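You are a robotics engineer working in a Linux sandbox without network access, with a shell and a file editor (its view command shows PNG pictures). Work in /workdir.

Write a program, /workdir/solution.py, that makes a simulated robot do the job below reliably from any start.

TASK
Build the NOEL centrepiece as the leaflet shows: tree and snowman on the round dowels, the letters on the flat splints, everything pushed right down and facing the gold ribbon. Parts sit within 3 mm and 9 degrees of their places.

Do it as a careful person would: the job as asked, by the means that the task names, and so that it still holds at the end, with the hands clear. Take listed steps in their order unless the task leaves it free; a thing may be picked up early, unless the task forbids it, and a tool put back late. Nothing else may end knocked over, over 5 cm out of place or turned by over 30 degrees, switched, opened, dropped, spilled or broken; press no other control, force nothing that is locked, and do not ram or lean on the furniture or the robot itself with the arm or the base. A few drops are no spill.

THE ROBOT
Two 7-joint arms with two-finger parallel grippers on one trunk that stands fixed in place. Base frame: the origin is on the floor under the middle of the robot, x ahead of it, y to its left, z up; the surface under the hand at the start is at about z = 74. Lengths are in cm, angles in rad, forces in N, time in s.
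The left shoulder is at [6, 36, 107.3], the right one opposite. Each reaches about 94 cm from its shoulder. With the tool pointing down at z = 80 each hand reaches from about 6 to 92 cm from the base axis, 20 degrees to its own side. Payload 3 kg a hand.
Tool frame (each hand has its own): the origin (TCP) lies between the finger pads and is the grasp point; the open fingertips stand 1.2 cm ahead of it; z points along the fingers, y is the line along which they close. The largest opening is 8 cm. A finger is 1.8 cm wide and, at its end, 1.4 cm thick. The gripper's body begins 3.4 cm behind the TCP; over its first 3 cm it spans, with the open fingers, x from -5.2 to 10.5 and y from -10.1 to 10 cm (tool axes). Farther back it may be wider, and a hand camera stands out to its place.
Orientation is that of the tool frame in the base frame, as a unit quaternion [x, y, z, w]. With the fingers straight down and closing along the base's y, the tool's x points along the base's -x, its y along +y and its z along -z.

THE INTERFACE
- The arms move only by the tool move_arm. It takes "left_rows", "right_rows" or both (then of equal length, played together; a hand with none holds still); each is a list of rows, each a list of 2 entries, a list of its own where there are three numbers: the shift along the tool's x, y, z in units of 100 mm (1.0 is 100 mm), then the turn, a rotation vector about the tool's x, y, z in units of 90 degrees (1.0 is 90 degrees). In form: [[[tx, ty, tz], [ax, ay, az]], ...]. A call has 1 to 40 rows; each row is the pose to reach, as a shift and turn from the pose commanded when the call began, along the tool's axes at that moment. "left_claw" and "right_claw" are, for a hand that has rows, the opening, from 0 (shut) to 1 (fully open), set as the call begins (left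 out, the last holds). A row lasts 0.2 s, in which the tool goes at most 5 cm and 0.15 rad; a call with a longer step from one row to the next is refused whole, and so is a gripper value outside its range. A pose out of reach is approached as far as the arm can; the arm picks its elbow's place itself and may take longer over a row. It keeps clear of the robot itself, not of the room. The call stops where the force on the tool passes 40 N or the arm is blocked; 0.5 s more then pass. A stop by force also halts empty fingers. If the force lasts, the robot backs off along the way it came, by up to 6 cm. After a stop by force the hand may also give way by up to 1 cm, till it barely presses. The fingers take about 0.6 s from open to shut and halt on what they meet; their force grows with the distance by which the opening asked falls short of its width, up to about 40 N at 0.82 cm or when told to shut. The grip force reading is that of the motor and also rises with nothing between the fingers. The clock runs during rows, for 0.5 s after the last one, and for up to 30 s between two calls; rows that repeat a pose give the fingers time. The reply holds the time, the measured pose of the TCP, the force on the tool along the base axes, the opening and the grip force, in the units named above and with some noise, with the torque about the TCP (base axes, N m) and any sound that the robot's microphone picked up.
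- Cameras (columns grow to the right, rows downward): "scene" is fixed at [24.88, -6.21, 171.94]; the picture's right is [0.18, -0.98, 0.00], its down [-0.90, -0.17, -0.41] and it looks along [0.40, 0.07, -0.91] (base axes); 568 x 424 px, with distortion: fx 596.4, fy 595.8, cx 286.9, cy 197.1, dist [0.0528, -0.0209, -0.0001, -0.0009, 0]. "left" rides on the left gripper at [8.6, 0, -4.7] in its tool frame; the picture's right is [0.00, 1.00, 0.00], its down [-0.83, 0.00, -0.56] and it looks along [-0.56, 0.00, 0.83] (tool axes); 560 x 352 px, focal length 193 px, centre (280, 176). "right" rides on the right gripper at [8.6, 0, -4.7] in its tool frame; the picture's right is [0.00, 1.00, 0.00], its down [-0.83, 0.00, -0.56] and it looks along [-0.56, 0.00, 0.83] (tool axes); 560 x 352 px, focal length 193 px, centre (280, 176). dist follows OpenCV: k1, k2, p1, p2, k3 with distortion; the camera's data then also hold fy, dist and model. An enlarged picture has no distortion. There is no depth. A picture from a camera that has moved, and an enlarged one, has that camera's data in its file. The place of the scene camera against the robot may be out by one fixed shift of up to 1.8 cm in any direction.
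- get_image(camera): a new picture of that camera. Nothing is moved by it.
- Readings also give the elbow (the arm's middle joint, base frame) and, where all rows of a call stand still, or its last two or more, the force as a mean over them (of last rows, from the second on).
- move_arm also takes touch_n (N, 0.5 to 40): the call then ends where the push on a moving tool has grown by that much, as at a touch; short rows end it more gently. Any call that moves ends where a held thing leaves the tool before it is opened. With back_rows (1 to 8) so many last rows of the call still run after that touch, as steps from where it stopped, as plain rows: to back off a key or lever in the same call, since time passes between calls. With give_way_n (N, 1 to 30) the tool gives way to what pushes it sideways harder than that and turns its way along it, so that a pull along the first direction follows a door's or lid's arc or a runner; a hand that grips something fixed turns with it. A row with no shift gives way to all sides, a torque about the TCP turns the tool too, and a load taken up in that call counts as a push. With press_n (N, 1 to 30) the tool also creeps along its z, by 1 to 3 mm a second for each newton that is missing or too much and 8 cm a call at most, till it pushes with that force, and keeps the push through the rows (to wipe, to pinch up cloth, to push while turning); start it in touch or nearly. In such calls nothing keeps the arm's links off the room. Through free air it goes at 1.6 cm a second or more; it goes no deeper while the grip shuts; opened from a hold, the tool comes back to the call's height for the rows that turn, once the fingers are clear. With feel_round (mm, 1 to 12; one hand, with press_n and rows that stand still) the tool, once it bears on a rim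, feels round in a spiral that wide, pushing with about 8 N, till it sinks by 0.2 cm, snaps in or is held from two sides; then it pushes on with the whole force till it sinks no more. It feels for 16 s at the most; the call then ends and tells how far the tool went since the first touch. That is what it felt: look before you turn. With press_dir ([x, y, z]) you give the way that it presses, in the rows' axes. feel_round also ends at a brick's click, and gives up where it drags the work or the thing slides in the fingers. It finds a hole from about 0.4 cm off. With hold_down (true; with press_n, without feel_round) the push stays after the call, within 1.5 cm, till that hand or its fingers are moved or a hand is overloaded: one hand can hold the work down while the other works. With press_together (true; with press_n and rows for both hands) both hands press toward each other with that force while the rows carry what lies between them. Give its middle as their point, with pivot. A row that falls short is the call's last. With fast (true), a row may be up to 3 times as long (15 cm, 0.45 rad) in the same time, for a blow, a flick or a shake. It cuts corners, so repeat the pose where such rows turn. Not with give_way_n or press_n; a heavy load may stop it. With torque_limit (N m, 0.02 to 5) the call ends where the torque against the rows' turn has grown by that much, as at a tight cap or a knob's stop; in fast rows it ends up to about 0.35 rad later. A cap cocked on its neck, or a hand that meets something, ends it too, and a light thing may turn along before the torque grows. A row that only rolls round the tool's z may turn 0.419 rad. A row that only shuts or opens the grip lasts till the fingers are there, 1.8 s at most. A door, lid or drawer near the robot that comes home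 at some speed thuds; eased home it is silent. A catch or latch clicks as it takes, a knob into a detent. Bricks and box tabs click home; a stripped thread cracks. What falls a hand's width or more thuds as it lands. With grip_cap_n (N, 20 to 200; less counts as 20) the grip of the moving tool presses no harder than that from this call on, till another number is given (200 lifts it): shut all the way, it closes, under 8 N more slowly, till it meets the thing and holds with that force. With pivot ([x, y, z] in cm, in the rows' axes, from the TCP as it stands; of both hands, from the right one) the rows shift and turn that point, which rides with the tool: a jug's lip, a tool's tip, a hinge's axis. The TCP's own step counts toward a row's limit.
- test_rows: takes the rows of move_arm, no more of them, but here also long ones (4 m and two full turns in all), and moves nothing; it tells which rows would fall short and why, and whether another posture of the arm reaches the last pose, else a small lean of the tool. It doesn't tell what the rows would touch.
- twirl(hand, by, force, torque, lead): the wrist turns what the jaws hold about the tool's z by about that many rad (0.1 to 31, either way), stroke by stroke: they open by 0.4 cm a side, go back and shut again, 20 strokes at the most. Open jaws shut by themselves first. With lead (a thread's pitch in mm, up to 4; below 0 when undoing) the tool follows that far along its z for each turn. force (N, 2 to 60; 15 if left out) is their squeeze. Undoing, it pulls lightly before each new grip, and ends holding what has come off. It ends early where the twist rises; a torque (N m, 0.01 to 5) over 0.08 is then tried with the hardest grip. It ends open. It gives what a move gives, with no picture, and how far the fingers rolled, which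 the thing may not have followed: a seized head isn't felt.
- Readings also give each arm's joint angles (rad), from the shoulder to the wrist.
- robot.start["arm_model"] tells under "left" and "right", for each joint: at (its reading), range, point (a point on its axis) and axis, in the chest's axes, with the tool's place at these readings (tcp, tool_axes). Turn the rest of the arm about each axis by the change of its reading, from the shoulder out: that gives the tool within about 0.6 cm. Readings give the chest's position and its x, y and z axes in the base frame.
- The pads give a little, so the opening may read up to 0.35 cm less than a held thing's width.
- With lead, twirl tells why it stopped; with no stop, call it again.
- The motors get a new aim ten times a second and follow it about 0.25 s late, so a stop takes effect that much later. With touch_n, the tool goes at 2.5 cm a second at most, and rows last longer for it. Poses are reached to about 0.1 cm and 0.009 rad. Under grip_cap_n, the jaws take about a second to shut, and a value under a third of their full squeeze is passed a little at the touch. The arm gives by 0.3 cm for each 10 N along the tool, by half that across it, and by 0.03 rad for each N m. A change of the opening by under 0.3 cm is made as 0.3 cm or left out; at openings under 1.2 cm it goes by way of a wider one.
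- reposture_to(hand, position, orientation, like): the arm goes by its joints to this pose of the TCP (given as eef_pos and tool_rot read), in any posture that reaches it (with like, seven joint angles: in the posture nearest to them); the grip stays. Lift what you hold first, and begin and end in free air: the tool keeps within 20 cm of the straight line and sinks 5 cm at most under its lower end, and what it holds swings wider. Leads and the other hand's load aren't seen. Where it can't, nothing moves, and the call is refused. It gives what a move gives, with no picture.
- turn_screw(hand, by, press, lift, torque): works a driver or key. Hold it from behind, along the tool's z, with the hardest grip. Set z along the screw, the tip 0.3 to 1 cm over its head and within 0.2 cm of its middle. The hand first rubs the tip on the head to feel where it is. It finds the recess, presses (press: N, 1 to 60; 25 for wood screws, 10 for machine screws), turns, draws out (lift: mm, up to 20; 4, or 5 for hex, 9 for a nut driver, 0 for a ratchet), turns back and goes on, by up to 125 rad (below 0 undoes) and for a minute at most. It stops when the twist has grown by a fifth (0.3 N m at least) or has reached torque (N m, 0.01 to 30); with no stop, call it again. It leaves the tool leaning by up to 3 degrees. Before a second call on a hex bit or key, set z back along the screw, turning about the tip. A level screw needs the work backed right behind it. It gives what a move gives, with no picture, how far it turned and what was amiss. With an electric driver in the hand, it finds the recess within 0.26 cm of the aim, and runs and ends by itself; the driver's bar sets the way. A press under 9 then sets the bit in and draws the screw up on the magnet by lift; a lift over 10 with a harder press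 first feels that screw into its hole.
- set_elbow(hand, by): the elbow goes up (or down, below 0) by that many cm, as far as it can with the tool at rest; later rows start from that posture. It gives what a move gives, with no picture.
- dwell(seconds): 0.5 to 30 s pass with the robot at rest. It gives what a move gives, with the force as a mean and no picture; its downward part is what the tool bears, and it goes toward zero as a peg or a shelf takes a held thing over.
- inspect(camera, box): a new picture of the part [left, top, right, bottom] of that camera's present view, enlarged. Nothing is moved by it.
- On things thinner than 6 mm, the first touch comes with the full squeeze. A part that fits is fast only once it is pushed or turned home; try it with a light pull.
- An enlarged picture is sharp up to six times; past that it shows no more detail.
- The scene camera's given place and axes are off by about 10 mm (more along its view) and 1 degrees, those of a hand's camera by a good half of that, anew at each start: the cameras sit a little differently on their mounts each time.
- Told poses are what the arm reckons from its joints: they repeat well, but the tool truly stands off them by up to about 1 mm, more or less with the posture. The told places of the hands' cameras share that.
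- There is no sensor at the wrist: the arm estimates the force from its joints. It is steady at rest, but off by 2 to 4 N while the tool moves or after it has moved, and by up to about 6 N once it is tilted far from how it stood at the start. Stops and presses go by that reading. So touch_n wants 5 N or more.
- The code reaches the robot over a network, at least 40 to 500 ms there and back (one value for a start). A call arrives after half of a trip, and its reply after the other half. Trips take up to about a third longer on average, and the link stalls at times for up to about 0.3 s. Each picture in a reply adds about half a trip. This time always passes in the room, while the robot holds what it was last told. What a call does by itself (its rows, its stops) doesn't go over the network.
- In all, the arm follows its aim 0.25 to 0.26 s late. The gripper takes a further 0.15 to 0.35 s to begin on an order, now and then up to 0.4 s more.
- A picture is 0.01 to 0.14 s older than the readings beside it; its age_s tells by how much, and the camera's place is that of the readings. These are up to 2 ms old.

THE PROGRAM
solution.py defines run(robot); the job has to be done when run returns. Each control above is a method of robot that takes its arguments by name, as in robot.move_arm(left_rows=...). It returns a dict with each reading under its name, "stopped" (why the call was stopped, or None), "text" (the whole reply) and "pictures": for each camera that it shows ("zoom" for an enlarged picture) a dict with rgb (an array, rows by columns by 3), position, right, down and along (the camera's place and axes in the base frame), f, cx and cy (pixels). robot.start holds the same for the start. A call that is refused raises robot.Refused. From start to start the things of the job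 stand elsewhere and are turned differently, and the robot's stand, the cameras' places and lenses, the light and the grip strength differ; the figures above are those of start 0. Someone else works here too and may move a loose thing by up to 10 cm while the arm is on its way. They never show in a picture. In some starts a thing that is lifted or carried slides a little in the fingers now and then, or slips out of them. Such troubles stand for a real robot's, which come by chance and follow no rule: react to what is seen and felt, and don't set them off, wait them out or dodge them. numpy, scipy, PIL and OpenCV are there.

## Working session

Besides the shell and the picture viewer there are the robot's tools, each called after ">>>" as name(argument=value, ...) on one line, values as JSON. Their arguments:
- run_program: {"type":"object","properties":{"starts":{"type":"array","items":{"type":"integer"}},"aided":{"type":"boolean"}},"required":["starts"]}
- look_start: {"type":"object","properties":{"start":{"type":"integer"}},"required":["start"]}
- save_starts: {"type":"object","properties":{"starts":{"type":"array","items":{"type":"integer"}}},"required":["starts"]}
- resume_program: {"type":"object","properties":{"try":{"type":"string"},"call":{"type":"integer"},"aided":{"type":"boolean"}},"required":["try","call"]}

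Start 0 reads:
time_s: 0.0
left_eef_pos: [63.38, 25.04, 103.54]
left_tool_rot: [0.001, 1.0, 0.001, -0.001]
left_contact_force: [0.0, 0.0, 0.0]
left_wrist_torque: [0.0, 0.0, 0.0]
left_gripper_width: 7.99
left_grasp_force: 0.0
left_joint angles: [0.101, 0.143, 0.093, 1.981, -0.017, 1.019, 0.199]
left_elbow: [18.49, 34.02, 137.39]
right_eef_pos: [59.59, -28.42, 107.91]
right_tool_rot: [0.0, 1.0, 0.0, 0.0]
right_contact_force: [0.0, 0.0, 0.0]
right_wrist_torque: [0.0, 0.0, 0.0]
right_gripper_width: 7.99
right_grasp_force: 0.2
right_joint angles: [0.091, -0.024, 0.049, 2.077, 0.002, 1.089, 0.138]
right_elbow: [13.38, -34.89, 139.1]
chest position: [-0.01, -0.0, 107.29]
chest axes: [[1.0, 0.0, 0.0], [0.0, 1.0, 0.0], [0.0, 0.0, 1.0]]
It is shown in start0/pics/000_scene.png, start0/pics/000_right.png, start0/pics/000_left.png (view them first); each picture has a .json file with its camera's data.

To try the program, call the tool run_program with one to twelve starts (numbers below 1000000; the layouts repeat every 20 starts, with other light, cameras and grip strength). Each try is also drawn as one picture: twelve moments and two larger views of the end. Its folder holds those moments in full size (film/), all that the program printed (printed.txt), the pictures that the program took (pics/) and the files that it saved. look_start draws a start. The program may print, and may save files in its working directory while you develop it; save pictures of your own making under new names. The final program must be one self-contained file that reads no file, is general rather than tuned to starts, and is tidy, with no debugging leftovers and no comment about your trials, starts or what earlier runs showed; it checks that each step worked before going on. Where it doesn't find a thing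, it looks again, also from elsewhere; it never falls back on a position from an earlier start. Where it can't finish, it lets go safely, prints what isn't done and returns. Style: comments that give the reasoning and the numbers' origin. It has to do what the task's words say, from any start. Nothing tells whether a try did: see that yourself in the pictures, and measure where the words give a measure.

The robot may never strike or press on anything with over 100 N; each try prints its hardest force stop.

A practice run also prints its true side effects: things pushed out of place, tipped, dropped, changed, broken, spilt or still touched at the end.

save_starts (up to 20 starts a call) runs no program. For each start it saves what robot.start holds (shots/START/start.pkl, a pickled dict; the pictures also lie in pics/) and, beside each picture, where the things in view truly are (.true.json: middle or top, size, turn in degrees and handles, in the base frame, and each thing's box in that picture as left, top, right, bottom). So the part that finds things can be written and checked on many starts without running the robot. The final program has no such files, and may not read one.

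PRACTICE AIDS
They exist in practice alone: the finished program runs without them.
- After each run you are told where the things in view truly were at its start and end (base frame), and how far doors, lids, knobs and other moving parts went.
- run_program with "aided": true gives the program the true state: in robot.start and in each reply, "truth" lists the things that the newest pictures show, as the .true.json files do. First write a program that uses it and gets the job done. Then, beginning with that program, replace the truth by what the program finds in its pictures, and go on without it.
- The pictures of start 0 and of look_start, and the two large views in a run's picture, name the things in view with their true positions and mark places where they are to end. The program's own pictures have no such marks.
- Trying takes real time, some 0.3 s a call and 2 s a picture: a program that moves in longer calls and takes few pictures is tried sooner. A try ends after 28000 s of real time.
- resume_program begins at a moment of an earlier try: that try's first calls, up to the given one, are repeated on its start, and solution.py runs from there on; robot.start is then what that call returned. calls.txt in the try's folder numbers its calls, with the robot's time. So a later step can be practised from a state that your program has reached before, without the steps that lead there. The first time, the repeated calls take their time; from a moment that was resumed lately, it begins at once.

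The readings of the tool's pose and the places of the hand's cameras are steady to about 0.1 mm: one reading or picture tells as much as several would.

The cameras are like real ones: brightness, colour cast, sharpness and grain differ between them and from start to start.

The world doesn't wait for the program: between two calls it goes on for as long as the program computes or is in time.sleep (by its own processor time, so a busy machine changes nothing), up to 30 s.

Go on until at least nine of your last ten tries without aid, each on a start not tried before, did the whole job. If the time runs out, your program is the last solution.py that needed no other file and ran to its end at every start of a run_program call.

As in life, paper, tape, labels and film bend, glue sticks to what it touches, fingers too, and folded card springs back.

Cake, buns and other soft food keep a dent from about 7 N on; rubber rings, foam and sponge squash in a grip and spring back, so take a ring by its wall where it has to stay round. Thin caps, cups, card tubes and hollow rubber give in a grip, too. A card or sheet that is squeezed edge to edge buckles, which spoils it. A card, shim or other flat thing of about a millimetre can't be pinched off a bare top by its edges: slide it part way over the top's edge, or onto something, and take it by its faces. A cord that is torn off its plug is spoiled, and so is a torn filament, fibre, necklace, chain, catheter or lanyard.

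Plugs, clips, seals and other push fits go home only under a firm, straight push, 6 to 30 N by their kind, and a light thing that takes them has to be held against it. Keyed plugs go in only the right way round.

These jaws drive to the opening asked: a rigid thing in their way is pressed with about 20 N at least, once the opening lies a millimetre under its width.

```bash
cd /workdir; ls -laR . | head -50; for f in start0/pics/*.json; do echo $f; cat $f; echo; done; nproc; free -g; python3 -c "import cv2, scipy, numpy; print(cv2.__version__, scipy.__version__, numpy.__version__)"
```

```text
.:
total 16
drwxr-xr-x  4 agent agent 4096 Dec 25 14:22 .
drwxr-xr-x 22 root  root  4096 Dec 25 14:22 ..
drwxr-xr-x  2 agent agent 4096 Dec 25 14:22 pics
drwxr-xr-x  3 agent agent 4096 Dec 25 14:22 start0

./pics:
total 8
drwxr-xr-x 2 agent agent 4096 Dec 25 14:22 .
drwxr-xr-x 4 agent agent 4096 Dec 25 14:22 ..

./start0:
total 12
drwxr-xr-x 3 agent agent 4096 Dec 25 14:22 .
drwxr-xr-x 4 agent agent 4096 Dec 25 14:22 ..
drwxr-xr-x 2 agent agent 4096 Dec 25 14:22 pics

./start0/pics:
total 868
drwxr-xr-x 2 agent agent   4096 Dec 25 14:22 .
drwxr-xr-x 3 agent agent   4096 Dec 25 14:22 ..
-rw-r--r-- 1 agent agent    193 Jan  1  1970 000_left.json
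-rw-r--r-- 1 agent agent 224179 Jan  1  1970 000_left.png
-rw-r--r-- 1 agent agent    191 Jan  1  1970 000_right.json
-rw-r--r-- 1 agent agent 282584 Jan  1  1970 000_right.png
-rw-r--r-- 1 agent agent    276 Jan  1  1970 000_scene.json
-rw-r--r-- 1 agent agent 358905 Jan  1  1970 000_scene.png
start0/pics/000_left.json
{"position": [54.83, 25.02, 108.15], "right": [0.0024, 1.0, 0.0033], "down": [0.8275, -0.0039, 0.5616], "along": [0.5616, 0.0014, -0.8275], "f": 193.4, "cx": 280.0, "cy": 176.0, "age_s": 0.024}
start0/pics/000_right.json
{"position": [50.96, -28.44, 112.57], "right": [0.0001, 1.0, 0.0018], "down": [0.827, -0.001, 0.5622], "along": [0.5622, 0.0015, -0.827], "f": 193.4, "cx": 280.0, "cy": 176.0, "age_s": 0.018}
start0/pics/000_scene.json
{"position": [24.88, -6.21, 171.94], "right": [0.1812, -0.9835, 0.0], "down": [-0.8988, -0.1656, -0.4059], "along": [0.3992, 0.0735, -0.9139], "f": 596.4, "cx": 286.9, "cy": 197.1, "fy": 595.8, "dist": [0.0528, -0.0209, -0.0001, -0.0009, 0], "model": "radial", "age_s": 0.026}
2
               total        used        free      shared  buff/cache   available
Mem:               3           0           3           0           0           3
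Swap:              0           0           0
4.12.0 1.16.1 2.3.5
```

View /workdir/start0/pics/000_scene.png

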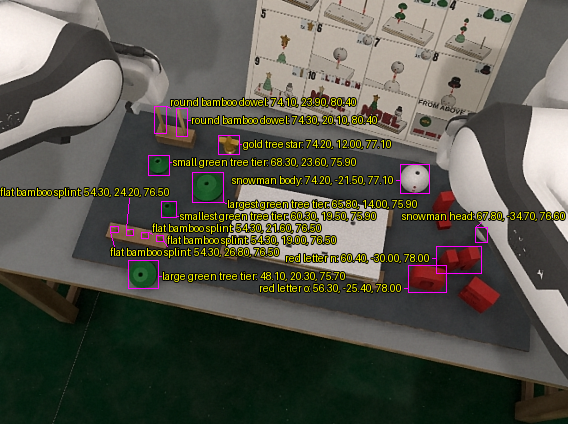

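View /workdir/start0/pics/000_right.png

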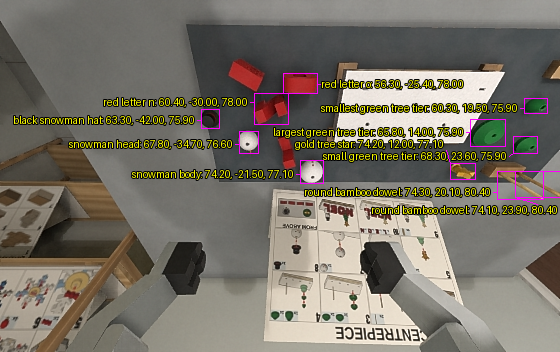

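View /workdir/start0/pics/000_left.png

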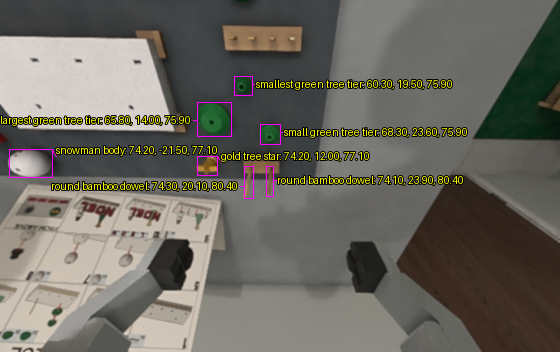

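>>> save_starts(starts=[0,1,2,3,4,5,6,7,8,9,10,11,12,13,14,15,16,17,18,19])

```text
shots/0: start.pkl, pics/000_scene.true.json, pics/000_right.true.json, pics/000_left.true.json
shots/1: start.pkl, pics/000_scene.true.json, pics/000_right.true.json, pics/000_left.true.json
shots/2: start.pkl, pics/000_scene.true.json, pics/000_right.true.json, pics/000_left.true.json
shots/3: start.pkl, pics/000_scene.true.json, pics/000_right.true.json, pics/000_left.true.json
shots/4: start.pkl, pics/000_scene.true.json, pics/000_right.true.json, pics/000_left.true.json
shots/5: start.pkl, pics/000_scene.true.json, pics/000_right.true.json, pics/000_left.true.json
shots/6: start.pkl, pics/000_scene.true.json, pics/000_right.true.json, pics/000_left.true.json
shots/7: start.pkl, pics/000_scene.true.json, pics/000_right.true.json, pics/000_left.true.json
shots/8: start.pkl, pics/000_scene.true.json, pics/000_right.true.json, pics/000_left.true.json
shots/9: start.pkl, pics/000_scene.true.json, pics/000_right.true.json, pics/000_left.true.json
shots/10: start.pkl, pics/000_scene.true.json, pics/000_right.true.json, pics/000_left.true.json
shots/11: start.pkl, pics/000_scene.true.json, pics/000_right.true.json, pics/000_left.true.json
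shots/12: start.pkl, pics/000_scene.true.json, pics/000_right.true.json, pics/000_left.true.json
shots/13: start.pkl, pics/000_scene.true.json, pics/000_right.true.json, pics/000_left.true.json
shots/14: start.pkl, pics/000_scene.true.json, pics/000_right.true.json, pics/000_left.true.json
shots/15: start.pkl, pics/000_scene.true.json, pics/000_right.true.json, pics/000_left.true.json
shots/16: start.pkl, pics/000_scene.true.json, pics/000_right.true.json, pics/000_left.true.json
shots/17: start.pkl, pics/000_scene.true.json, pics/000_right.true.json, pics/000_left.true.json
shots/18: start.pkl, pics/000_scene.true.json, pics/000_right.true.json, pics/000_left.true.json
shots/19: start.pkl, pics/000_scene.true.json, pics/000_right.true.json, pics/000_left.true.json
```

```bash
cd /workdir; ls -R shots/0; python3 -c "
import json
for c in ['scene','left','right']:
    d=json.load(open(f'shots/0/pics/000_{c}.true.json'))
    print(c)
    if isinstance(d,list):
        for t in d: print(t)
    else:
        for k,v in d.items():
            if isinstance(v,list):
                print(k)
                for t in v: print('  ',t)
            else: print(k,v)
import pickle
s=pickle.load(open('shots/0/start.pkl','rb'))
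for k,v in s.items():
    if k=='pictures':
        for c,p in v.items(): print(c,{a:(b.shape if hasattr(b,'shape') and a=='rgb' else b) for a,b in p.items()})
    else: print(k,repr(v))
"
```

```text
shots/0:
pics
start.pkl

shots/0/pics:
000_left.json
000_left.png
000_left.true.json
000_right.json
000_right.png
000_right.true.json
000_scene.json
000_scene.png
000_scene.true.json
scene
time_s 0.0
things
   {'name': 'round bamboo dowel', 'centre': [74.1, 23.9, 80.4], 'size': [0.6, 0.6, 10.9], 'yaw': -90.0, 'tilt': 2, 'foot_top_z': [74.9, 85.8], 'box': [154, 106, 166, 133]}
   {'name': 'round bamboo dowel', 'centre': [74.3, 20.1, 80.4], 'size': [0.6, 0.6, 10.9], 'yaw': -90.0, 'tilt': 1, 'foot_top_z': [74.9, 85.8], 'box': [176, 108, 187, 136]}
   {'name': 'flat bamboo splint', 'centre': [54.3, 26.8, 76.5], 'size': [0.8, 0.3, 3.2], 'yaw': -90.0, 'tilt': 0, 'foot_top_z': [74.9, 78.1], 'box': [110, 226, 118, 232]}
   {'name': 'flat bamboo splint', 'centre': [54.3, 24.2, 76.5], 'size': [0.8, 0.3, 3.2], 'yaw': -90.0, 'tilt': 0, 'foot_top_z': [74.9, 78.1], 'box': [126, 229, 133, 235]}
   {'name': 'flat bamboo splint', 'centre': [54.3, 21.6, 76.5], 'size': [0.8, 0.3, 3.2], 'yaw': -90.0, 'tilt': 0, 'foot_top_z': [74.9, 78.1], 'box': [141, 232, 148, 238]}
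   {'name': 'flat bamboo splint', 'centre': [54.3, 19.0, 76.5], 'size': [0.8, 0.3, 3.2], 'yaw': -90.0, 'tilt': 0, 'foot_top_z': [74.9, 78.1], 'box': [156, 235, 163, 241]}
   {'name': 'largest green tree tier', 'centre': [65.8, 14.0, 75.9], 'size': [5.4, 5.4, 2.0], 'yaw': -90.0, 'tilt': 0, 'foot_top_z': [74.9, 76.9], 'box': [192, 172, 223, 202]}
   {'name': 'large green tree tier', 'centre': [48.1, 20.3, 75.7], 'size': [4.4, 4.4, 2.0], 'yaw': 165.0, 'tilt': 19, 'foot_top_z': [73.9, 77.5], 'box': [128, 260, 158, 288]}
   {'name': 'small green tree tier', 'centre': [68.3, 23.6, 75.9], 'size': [3.5, 3.5, 2.0], 'yaw': 31.0, 'tilt': 0, 'foot_top_z': [74.9, 76.9], 'box': [148, 155, 169, 175]}
   {'name': 'smallest green tree tier', 'centre': [60.3, 19.5, 75.9], 'size': [2.5, 2.5, 2.0], 'yaw': -107.0, 'tilt': 0, 'foot_top_z': [74.9, 76.9], 'box': [161, 201, 176, 217]}
   {'name': 'gold tree star', 'centre': [74.2, 12.0, 77.1], 'size': [3.6, 1.9, 4.5], 'yaw': -90.0, 'tilt': 0, 'foot_top_z': [74.9, 79.4], 'box': [218, 135, 239, 154]}
   {'name': 'snowman body', 'centre': [74.2, -21.5, 77.1], 'size': [4.7, 4.7, 4.5], 'yaw': -90.0, 'tilt': 0, 'foot_top_z': [74.9, 79.4], 'box': [400, 164, 429, 193]}
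   {'name': 'snowman head', 'centre': [67.8, -34.7, 76.6], 'size': [3.7, 4.8, 3.5], 'yaw': 95.0, 'tilt': 0, 'foot_top_z': [74.9, 78.4], 'box': [475, 227, 487, 242]}
   {'name': 'black snowman hat', 'centre': [63.3, -42.0, 75.9], 'size': [3.3, 3.3, 2.1], 'yaw': 147.0, 'tilt': 0, 'foot_top_z': [74.9, 77.0]}
   {'name': 'red letter n', 'centre': [60.4, -30.0, 78.0], 'size': [5.1, 2.0, 6.2], 'yaw': 110.0, 'tilt': 0, 'foot_top_z': [74.9, 81.1], 'box': [436, 246, 481, 273]}
   {'name': 'red letter o', 'centre': [56.3, -25.4, 78.0], 'size': [5.1, 2.0, 6.2], 'yaw': -90.0, 'tilt': 0, 'foot_top_z': [74.9, 81.1], 'box': [408, 265, 446, 292]}
left
time_s 0.0
things
   {'name': 'round bamboo dowel', 'centre': [74.1, 23.9, 80.4], 'size': [0.6, 0.6, 10.9], 'yaw': -90.0, 'tilt': 2, 'foot_top_z': [74.9, 85.8], 'box': [266, 166, 273, 196]}
   {'name': 'round bamboo dowel', 'centre': [74.3, 20.1, 80.4], 'size': [0.6, 0.6, 10.9], 'yaw': -90.0, 'tilt': 1, 'foot_top_z': [74.9, 85.8], 'box': [244, 166, 253, 198]}
   {'name': 'flat bamboo splint', 'centre': [54.3, 26.8, 76.5], 'size': [0.8, 0.3, 3.2], 'yaw': -90.0, 'tilt': 0, 'foot_top_z': [74.9, 78.1]}
   {'name': 'flat bamboo splint', 'centre': [54.3, 24.2, 76.5], 'size': [0.8, 0.3, 3.2], 'yaw': -90.0, 'tilt': 0, 'foot_top_z': [74.9, 78.1]}
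   {'name': 'flat bamboo splint', 'centre': [54.3, 21.6, 76.5], 'size': [0.8, 0.3, 3.2], 'yaw': -90.0, 'tilt': 0, 'foot_top_z': [74.9, 78.1]}
   {'name': 'flat bamboo splint', 'centre': [54.3, 19.0, 76.5], 'size': [0.8, 0.3, 3.2], 'yaw': -90.0, 'tilt': 0, 'foot_top_z': [74.9, 78.1]}
   {'name': 'largest green tree tier', 'centre': [65.8, 14.0, 75.9], 'size': [5.4, 5.4, 2.0], 'yaw': -90.0, 'tilt': 0, 'foot_top_z': [74.9, 76.9], 'box': [197, 102, 231, 136]}
   {'name': 'large green tree tier', 'centre': [48.1, 20.3, 75.7], 'size': [4.4, 4.4, 2.0], 'yaw': 165.0, 'tilt': 19, 'foot_top_z': [73.9, 77.5]}
   {'name': 'small green tree tier', 'centre': [68.3, 23.6, 75.9], 'size': [3.5, 3.5, 2.0], 'yaw': 31.0, 'tilt': 0, 'foot_top_z': [74.9, 76.9], 'box': [260, 124, 280, 144]}
   {'name': 'smallest green tree tier', 'centre': [60.3, 19.5, 75.9], 'size': [2.5, 2.5, 2.0], 'yaw': -107.0, 'tilt': 0, 'foot_top_z': [74.9, 76.9], 'box': [234, 76, 252, 95]}
   {'name': 'gold tree star', 'centre': [74.2, 12.0, 77.1], 'size': [3.6, 1.9, 4.5], 'yaw': -90.0, 'tilt': 0, 'foot_top_z': [74.9, 79.4], 'box': [197, 156, 217, 175]}
   {'name': 'snowman body', 'centre': [74.2, -21.5, 77.1], 'size': [4.7, 4.7, 4.5], 'yaw': -90.0, 'tilt': 0, 'foot_top_z': [74.9, 79.4], 'box': [9, 149, 52, 177]}
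   {'name': 'snowman head', 'centre': [67.8, -34.7, 76.6], 'size': [3.7, 4.8, 3.5], 'yaw': 95.0, 'tilt': 0, 'foot_top_z': [74.9, 78.4]}
   {'name': 'black snowman hat', 'centre': [63.3, -42.0, 75.9], 'size': [3.3, 3.3, 2.1], 'yaw': 147.0, 'tilt': 0, 'foot_top_z': [74.9, 77.0]}
   {'name': 'red letter n', 'centre': [60.4, -30.0, 78.0], 'size': [5.1, 2.0, 6.2], 'yaw': 110.0, 'tilt': 0, 'foot_top_z': [74.9, 81.1]}
   {'name': 'red letter o', 'centre': [56.3, -25.4, 78.0], 'size': [5.1, 2.0, 6.2], 'yaw': -90.0, 'tilt': 0, 'foot_top_z': [74.9, 81.1]}
right
time_s 0.0
things
   {'name': 'round bamboo dowel', 'centre': [74.1, 23.9, 80.4], 'size': [0.6, 0.6, 10.9], 'yaw': -90.0, 'tilt': 2, 'foot_top_z': [74.9, 85.8], 'box': [515, 171, 560, 197]}
   {'name': 'round bamboo dowel', 'centre': [74.3, 20.1, 80.4], 'size': [0.6, 0.6, 10.9], 'yaw': -90.0, 'tilt': 1, 'foot_top_z': [74.9, 85.8], 'box': [497, 171, 543, 199]}
   {'name': 'flat bamboo splint', 'centre': [54.3, 26.8, 76.5], 'size': [0.8, 0.3, 3.2], 'yaw': -90.0, 'tilt': 0, 'foot_top_z': [74.9, 78.1]}
   {'name': 'flat bamboo splint', 'centre': [54.3, 24.2, 76.5], 'size': [0.8, 0.3, 3.2], 'yaw': -90.0, 'tilt': 0, 'foot_top_z': [74.9, 78.1]}
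   {'name': 'flat bamboo splint', 'centre': [54.3, 21.6, 76.5], 'size': [0.8, 0.3, 3.2], 'yaw': -90.0, 'tilt': 0, 'foot_top_z': [74.9, 78.1]}
   {'name': 'flat bamboo splint', 'centre': [54.3, 19.0, 76.5], 'size': [0.8, 0.3, 3.2], 'yaw': -90.0, 'tilt': 0, 'foot_top_z': [74.9, 78.1]}
   {'name': 'largest green tree tier', 'centre': [65.8, 14.0, 75.9], 'size': [5.4, 5.4, 2.0], 'yaw': -90.0, 'tilt': 0, 'foot_top_z': [74.9, 76.9], 'box': [470, 119, 505, 146]}
   {'name': 'large green tree tier', 'centre': [48.1, 20.3, 75.7], 'size': [4.4, 4.4, 2.0], 'yaw': 165.0, 'tilt': 19, 'foot_top_z': [73.9, 77.5]}
   {'name': 'small green tree tier', 'centre': [68.3, 23.6, 75.9], 'size': [3.5, 3.5, 2.0], 'yaw': 31.0, 'tilt': 0, 'foot_top_z': [74.9, 76.9], 'box': [513, 136, 537, 153]}
   {'name': 'smallest green tree tier', 'centre': [60.3, 19.5, 75.9], 'size': [2.5, 2.5, 2.0], 'yaw': -107.0, 'tilt': 0, 'foot_top_z': [74.9, 76.9], 'box': [524, 98, 547, 113]}
   {'name': 'gold tree star', 'centre': [74.2, 12.0, 77.1], 'size': [3.6, 1.9, 4.5], 'yaw': -90.0, 'tilt': 0, 'foot_top_z': [74.9, 79.4], 'box': [450, 163, 475, 179]}
   {'name': 'snowman body', 'centre': [74.2, -21.5, 77.1], 'size': [4.7, 4.7, 4.5], 'yaw': -90.0, 'tilt': 0, 'foot_top_z': [74.9, 79.4], 'box': [300, 160, 323, 183]}
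   {'name': 'snowman head', 'centre': [67.8, -34.7, 76.6], 'size': [3.7, 4.8, 3.5], 'yaw': 95.0, 'tilt': 0, 'foot_top_z': [74.9, 78.4], 'box': [239, 131, 258, 153]}
   {'name': 'black snowman hat', 'centre': [63.3, -42.0, 75.9], 'size': [3.3, 3.3, 2.1], 'yaw': 147.0, 'tilt': 0, 'foot_top_z': [74.9, 77.0], 'box': [201, 109, 219, 128]}
   {'name': 'red letter n', 'centre': [60.4, -30.0, 78.0], 'size': [5.1, 2.0, 6.2], 'yaw': 110.0, 'tilt': 0, 'foot_top_z': [74.9, 81.1], 'box': [254, 93, 288, 124]}
   {'name': 'red letter o', 'centre': [56.3, -25.4, 78.0], 'size': [5.1, 2.0, 6.2], 'yaw': -90.0, 'tilt': 0, 'foot_top_z': [74.9, 81.1], 'box': [283, 73, 317, 93]}
stopped None
text 'time_s: 0.0\nleft_eef_pos: [63.38, 25.04, 103.54]\nleft_tool_rot: [0.001, 1.0, 0.001, -0.001]\nleft_contact_force: [0.0, 0.0, 0.0]\nleft_wrist_torque: [0.0, 0.0, 0.0]\nleft_gripper_width: 7.99\nleft_grasp_force: 0.0\nleft_joint angles: [0.101, 0.143, 0.093, 1.981, -0.017, 1.019, 0.199]\nleft_elbow: [18.49, 34.02, 137.39]\nright_eef_pos: [59.59, -28.42, 107.91]\nright_tool_rot: [0.0, 1.0, 0.0, 0.0]\nright_contact_force: [0.0, 0.0, 0.0]\nright_wrist_torque: [0.0, 0.0, 0.0]\nright_gripper_width: 7.99\nright_grasp_force: 0.2\nright_joint angles: [0.091, -0.024, 0.049, 2.077, 0.002, 1.089, 0.138]\nright_elbow: [13.38, -34.89, 139.1]\nchest position: [-0.01, -0.0, 107.29]\nchest axes: [[1.0, 0.0, 0.0], [0.0, 1.0, 0.0], [0.0, 0.0, 1.0]]'
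time_s 0.0
left_eef_pos [63.38, 25.04, 103.54]
left_tool_rot [0.001, 1.0, 0.001, -0.001]
left_contact_force [0.0, 0.0, 0.0]
left_wrist_torque [0.0, 0.0, 0.0]
left_gripper_width 7.99
left_grasp_force 0.0
left_joint angles [0.101, 0.143, 0.093, 1.981, -0.017, 1.019, 0.199]
left_elbow [18.49, 34.02, 137.39]
right_eef_pos [59.59, -28.42, 107.91]
right_tool_rot [0.0, 1.0, 0.0, 0.0]
right_contact_force [0.0, 0.0, 0.0]
right_wrist_torque [0.0, 0.0, 0.0]
right_gripper_width 7.99
right_grasp_force 0.2
right_joint angles [0.091, -0.024, 0.049, 2.077, 0.002, 1.089, 0.138]
right_elbow [13.38, -34.89, 139.1]
chest position [-0.01, -0.0, 107.29]
chest axes [[1.0, 0.0, 0.0], [0.0, 1.0, 0.0], [0.0, 0.0, 1.0]]
scene {'position': array([ 24.88,  -6.21, 171.94]), 'right': array([ 0.1812, -0.9835,  0.    ]), 'down': array([-0.8988, -0.1656, -0.4059]), 'along': array([ 0.3992,  0.0735, -0.9139]), 'f': 596.4, 'cx': 286.9, 'cy': 197.1, 'fy': 595.8, 'dist': array([ 0.0528, -0.0209, -0.0001, -0.0009,  0.    ]), 'model': 'radial', 'age_s': 0.026, 'rgb': (424, 568, 3)}
right {'position': array([ 50.96, -28.44, 112.57]), 'right': array([1.0e-04, 1.0e+00, 1.8e-03]), 'down': array([ 0.827 , -0.001 ,  0.5622]), 'along': array([ 0.5622,  0.0015, -0.827 ]), 'f': 193.4, 'cx': 280.0, 'cy': 176.0, 'age_s': 0.018, 'rgb': (352, 560, 3)}
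left {'position': array([ 54.83,  25.02, 108.15]), 'right': array([0.0024, 1.    , 0.0033]), 'down': array([ 0.8275, -0.0039,  0.5616]), 'along': array([ 0.5616,  0.0014, -0.8275]), 'f': 193.4, 'cx': 280.0, 'cy': 176.0, 'age_s': 0.024, 'rgb': (352, 560, 3)}
arm_model {'left': {'at': [0.10088, 0.14312, 0.0918, 1.98165, -0.01763, 1.01892, 0.19914], 'range': [[-2.86234, 2.86234], [-1.72788, 1.72788], [-2.86234, 2.86234], [0.10472, 3.03687], [-2.86234, 2.86234], [-0.57596, 3.12414], [-3.64774, 2.07694]], 'point': [[6.0, 36.0, 0.0], [6.0, 36.0, 0.0], [10.48, 35.55, 31.28], [18.5, 33.97, 30.11], [54.79, 26.75, 16.95], [54.79, 26.75, 16.95], [63.4, 25.02, 6.23]], 'axis': [[0.0, 0.0, -1.0], [0.1008, 0.9949, 0.0], [-0.1419, 0.0144, -0.9898], [0.1906, 0.9816, -0.0131], [-0.8339, 0.1689, 0.5255], [0.1997, 0.9799, 0.002], [0.0009, -0.0022, 1.0]], 'slides': [False, False, False, False, False, False, False], 'tcp': [63.39, 25.04, -3.77], 'tool_axes': [[-1.0, 0.002, 0.0009], [0.002, 1.0, 0.0022], [-0.0009, 0.0022, -1.0]]}, 'right': {'at': [0.09111, -0.02426, 0.04869, 2.07729, 0.00192, 1.08856, 0.1384], 'range': [[-2.86234, 2.86234], [-1.72788, 1.72788], [-2.86234, 2.86234], [0.10472, 3.03687], [-2.86234, 2.86234], [-0.57596, 3.12414], [-3.64774, 2.07694]], 'point': [[6.0, -36.0, 0.0], [6.0, -36.0, 0.0], [5.24, -36.07, 31.59], [13.41, -34.92, 31.79], [50.88, -29.66, 21.28], [50.88, -29.66, 21.28], [59.6, -28.44, 10.58]], 'axis': [[0.0, 0.0, 1.0], [-0.091, 0.9959, 0.0], [-0.0241, -0.0022, 0.9997], [-0.1393, 0.9902, -0.0012], [0.8773, 0.1229, -0.4639], [-0.1384, 0.9904, 0.0005], [-0.0003, 0.0005, -1.0]], 'slides': [False, False, False, False, False, False, False], 'tcp': [59.59, -28.43, 0.58], 'tool_axes': [[-1.0, -0.0004, 0.0003], [-0.0004, 1.0, 0.0005], [-0.0003, 0.0005, -1.0]]}}
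```

```bash
cd /workdir; python3 -c "
from PIL import Image
ims=[Image.open(f'shots/{i}/pics/000_scene.png') for i in range(20)]
for k in range(0,20,4):
    W,H=ims[0].size
    m=Image.new('RGB',(W*2,H*2))
    for j in range(4): m.paste(ims[k+j],((j%2)*W,(j//2)*H))
    m=m.resize((int(W*3),int(H*3)),Image.LANCZOS)
    m.save(f'/tmp/m{k//4}.png')
"
```

```text
(no output)
```

View /tmp/m0.png

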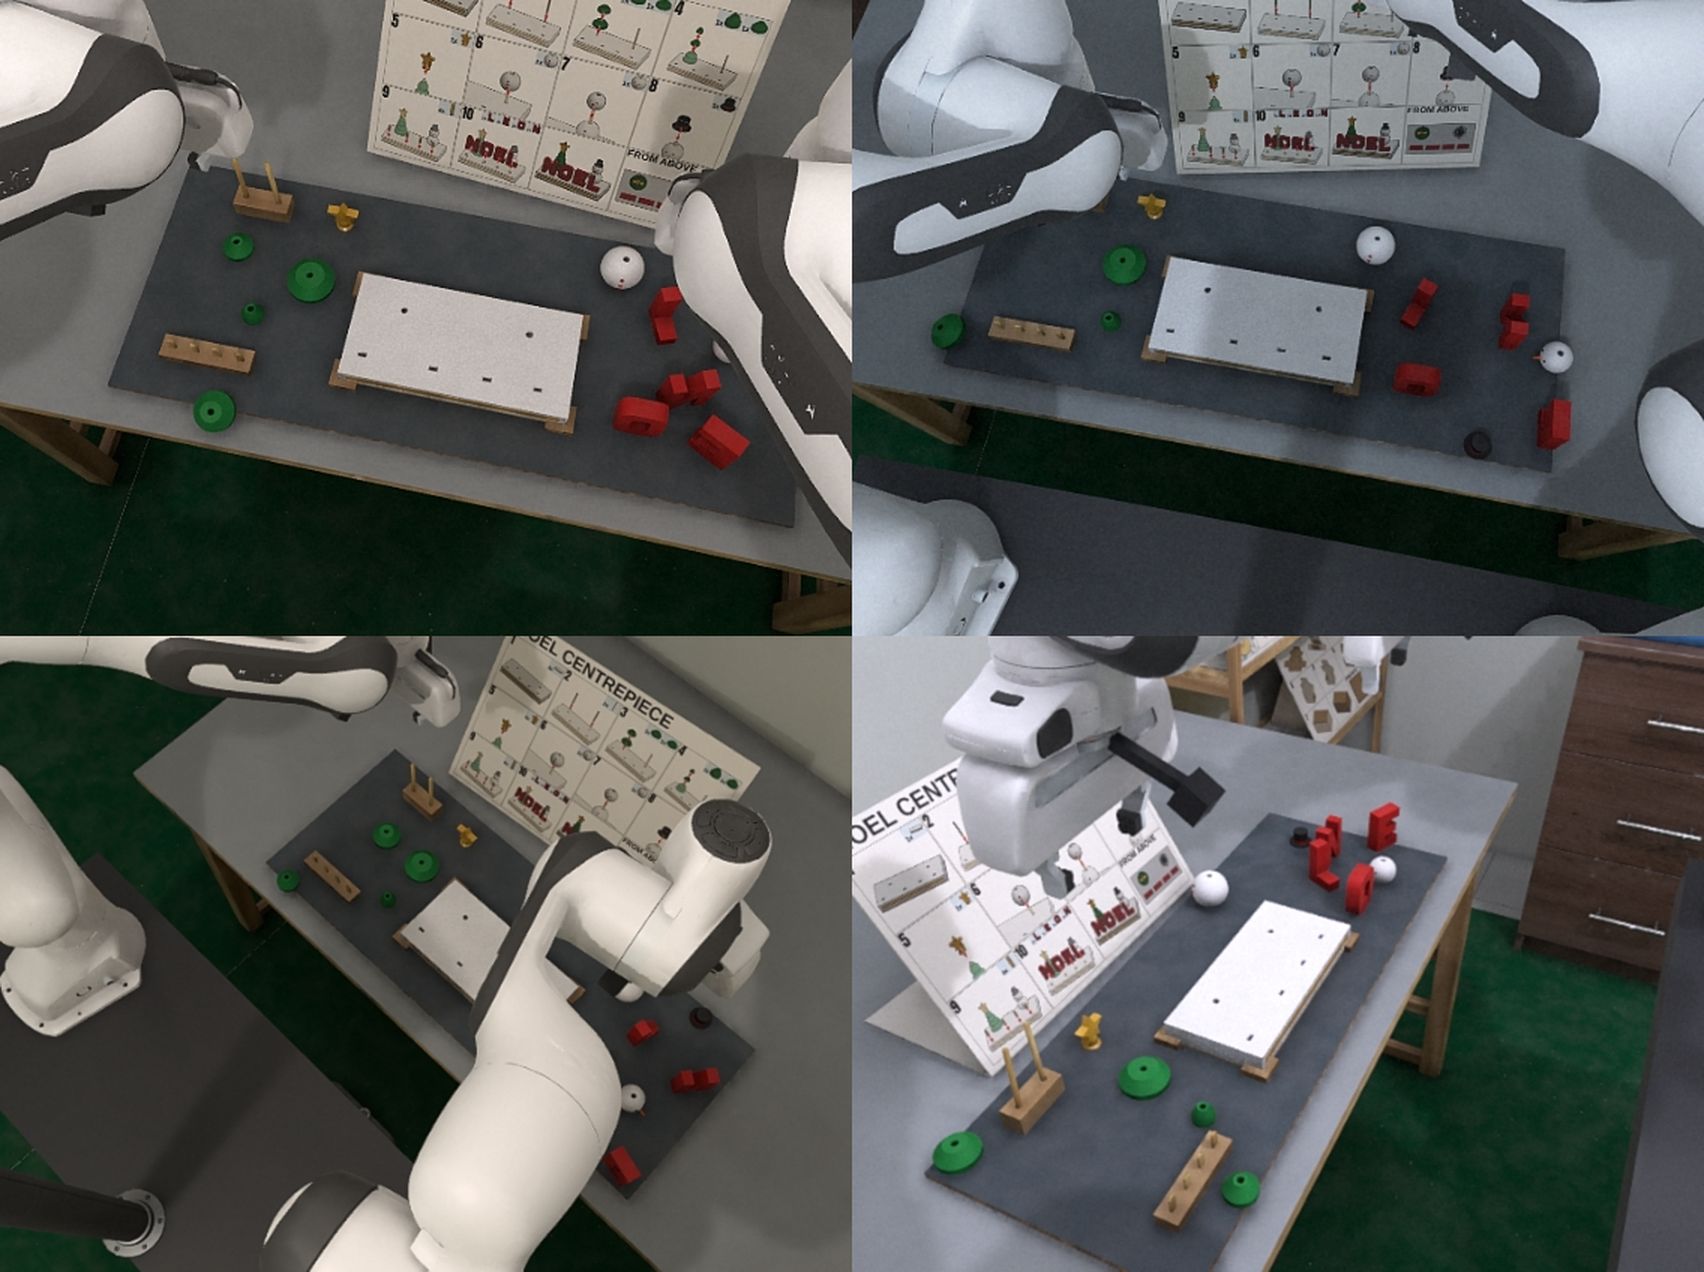

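>>> look_start(start=1)

```text
time_s: 0.0
left_eef_pos: [46.38, 25.03, 100.67]
left_tool_rot: [0.0, 1.0, 0.0, 0.0]
left_contact_force: [0.0, 0.0, 0.0]
left_wrist_torque: [0.0, 0.0, 0.0]
left_gripper_width: 7.99
left_grasp_force: 0.0
left_joint angles: [0.145, -0.305, 0.12, 2.576, 0.047, 0.869, 0.23]
left_elbow: [4.2, 35.31, 139.9]
right_eef_pos: [64.73, -11.55, 106.87]
right_tool_rot: [-0.001, 1.0, -0.001, 0.0]
right_contact_force: [0.0, 0.0, 0.0]
right_wrist_torque: [0.0, 0.0, 0.0]
right_gripper_width: 7.99
right_grasp_force: 0.0
right_joint angles: [0.302, 0.271, 0.105, 1.719, -0.031, 1.155, 0.414]
right_elbow: [21.41, -30.29, 135.58]
chest position: [0.02, -0.0, 107.3]
chest axes: [[1.0, 0.0004, 0.0], [-0.0004, 1.0, 0.0], [0.0, 0.0, 1.0]]
pictures: runs/002_start1/pics/000_scene.png, runs/002_start1/pics/000_right.png, runs/002_start1/pics/000_left.png
```

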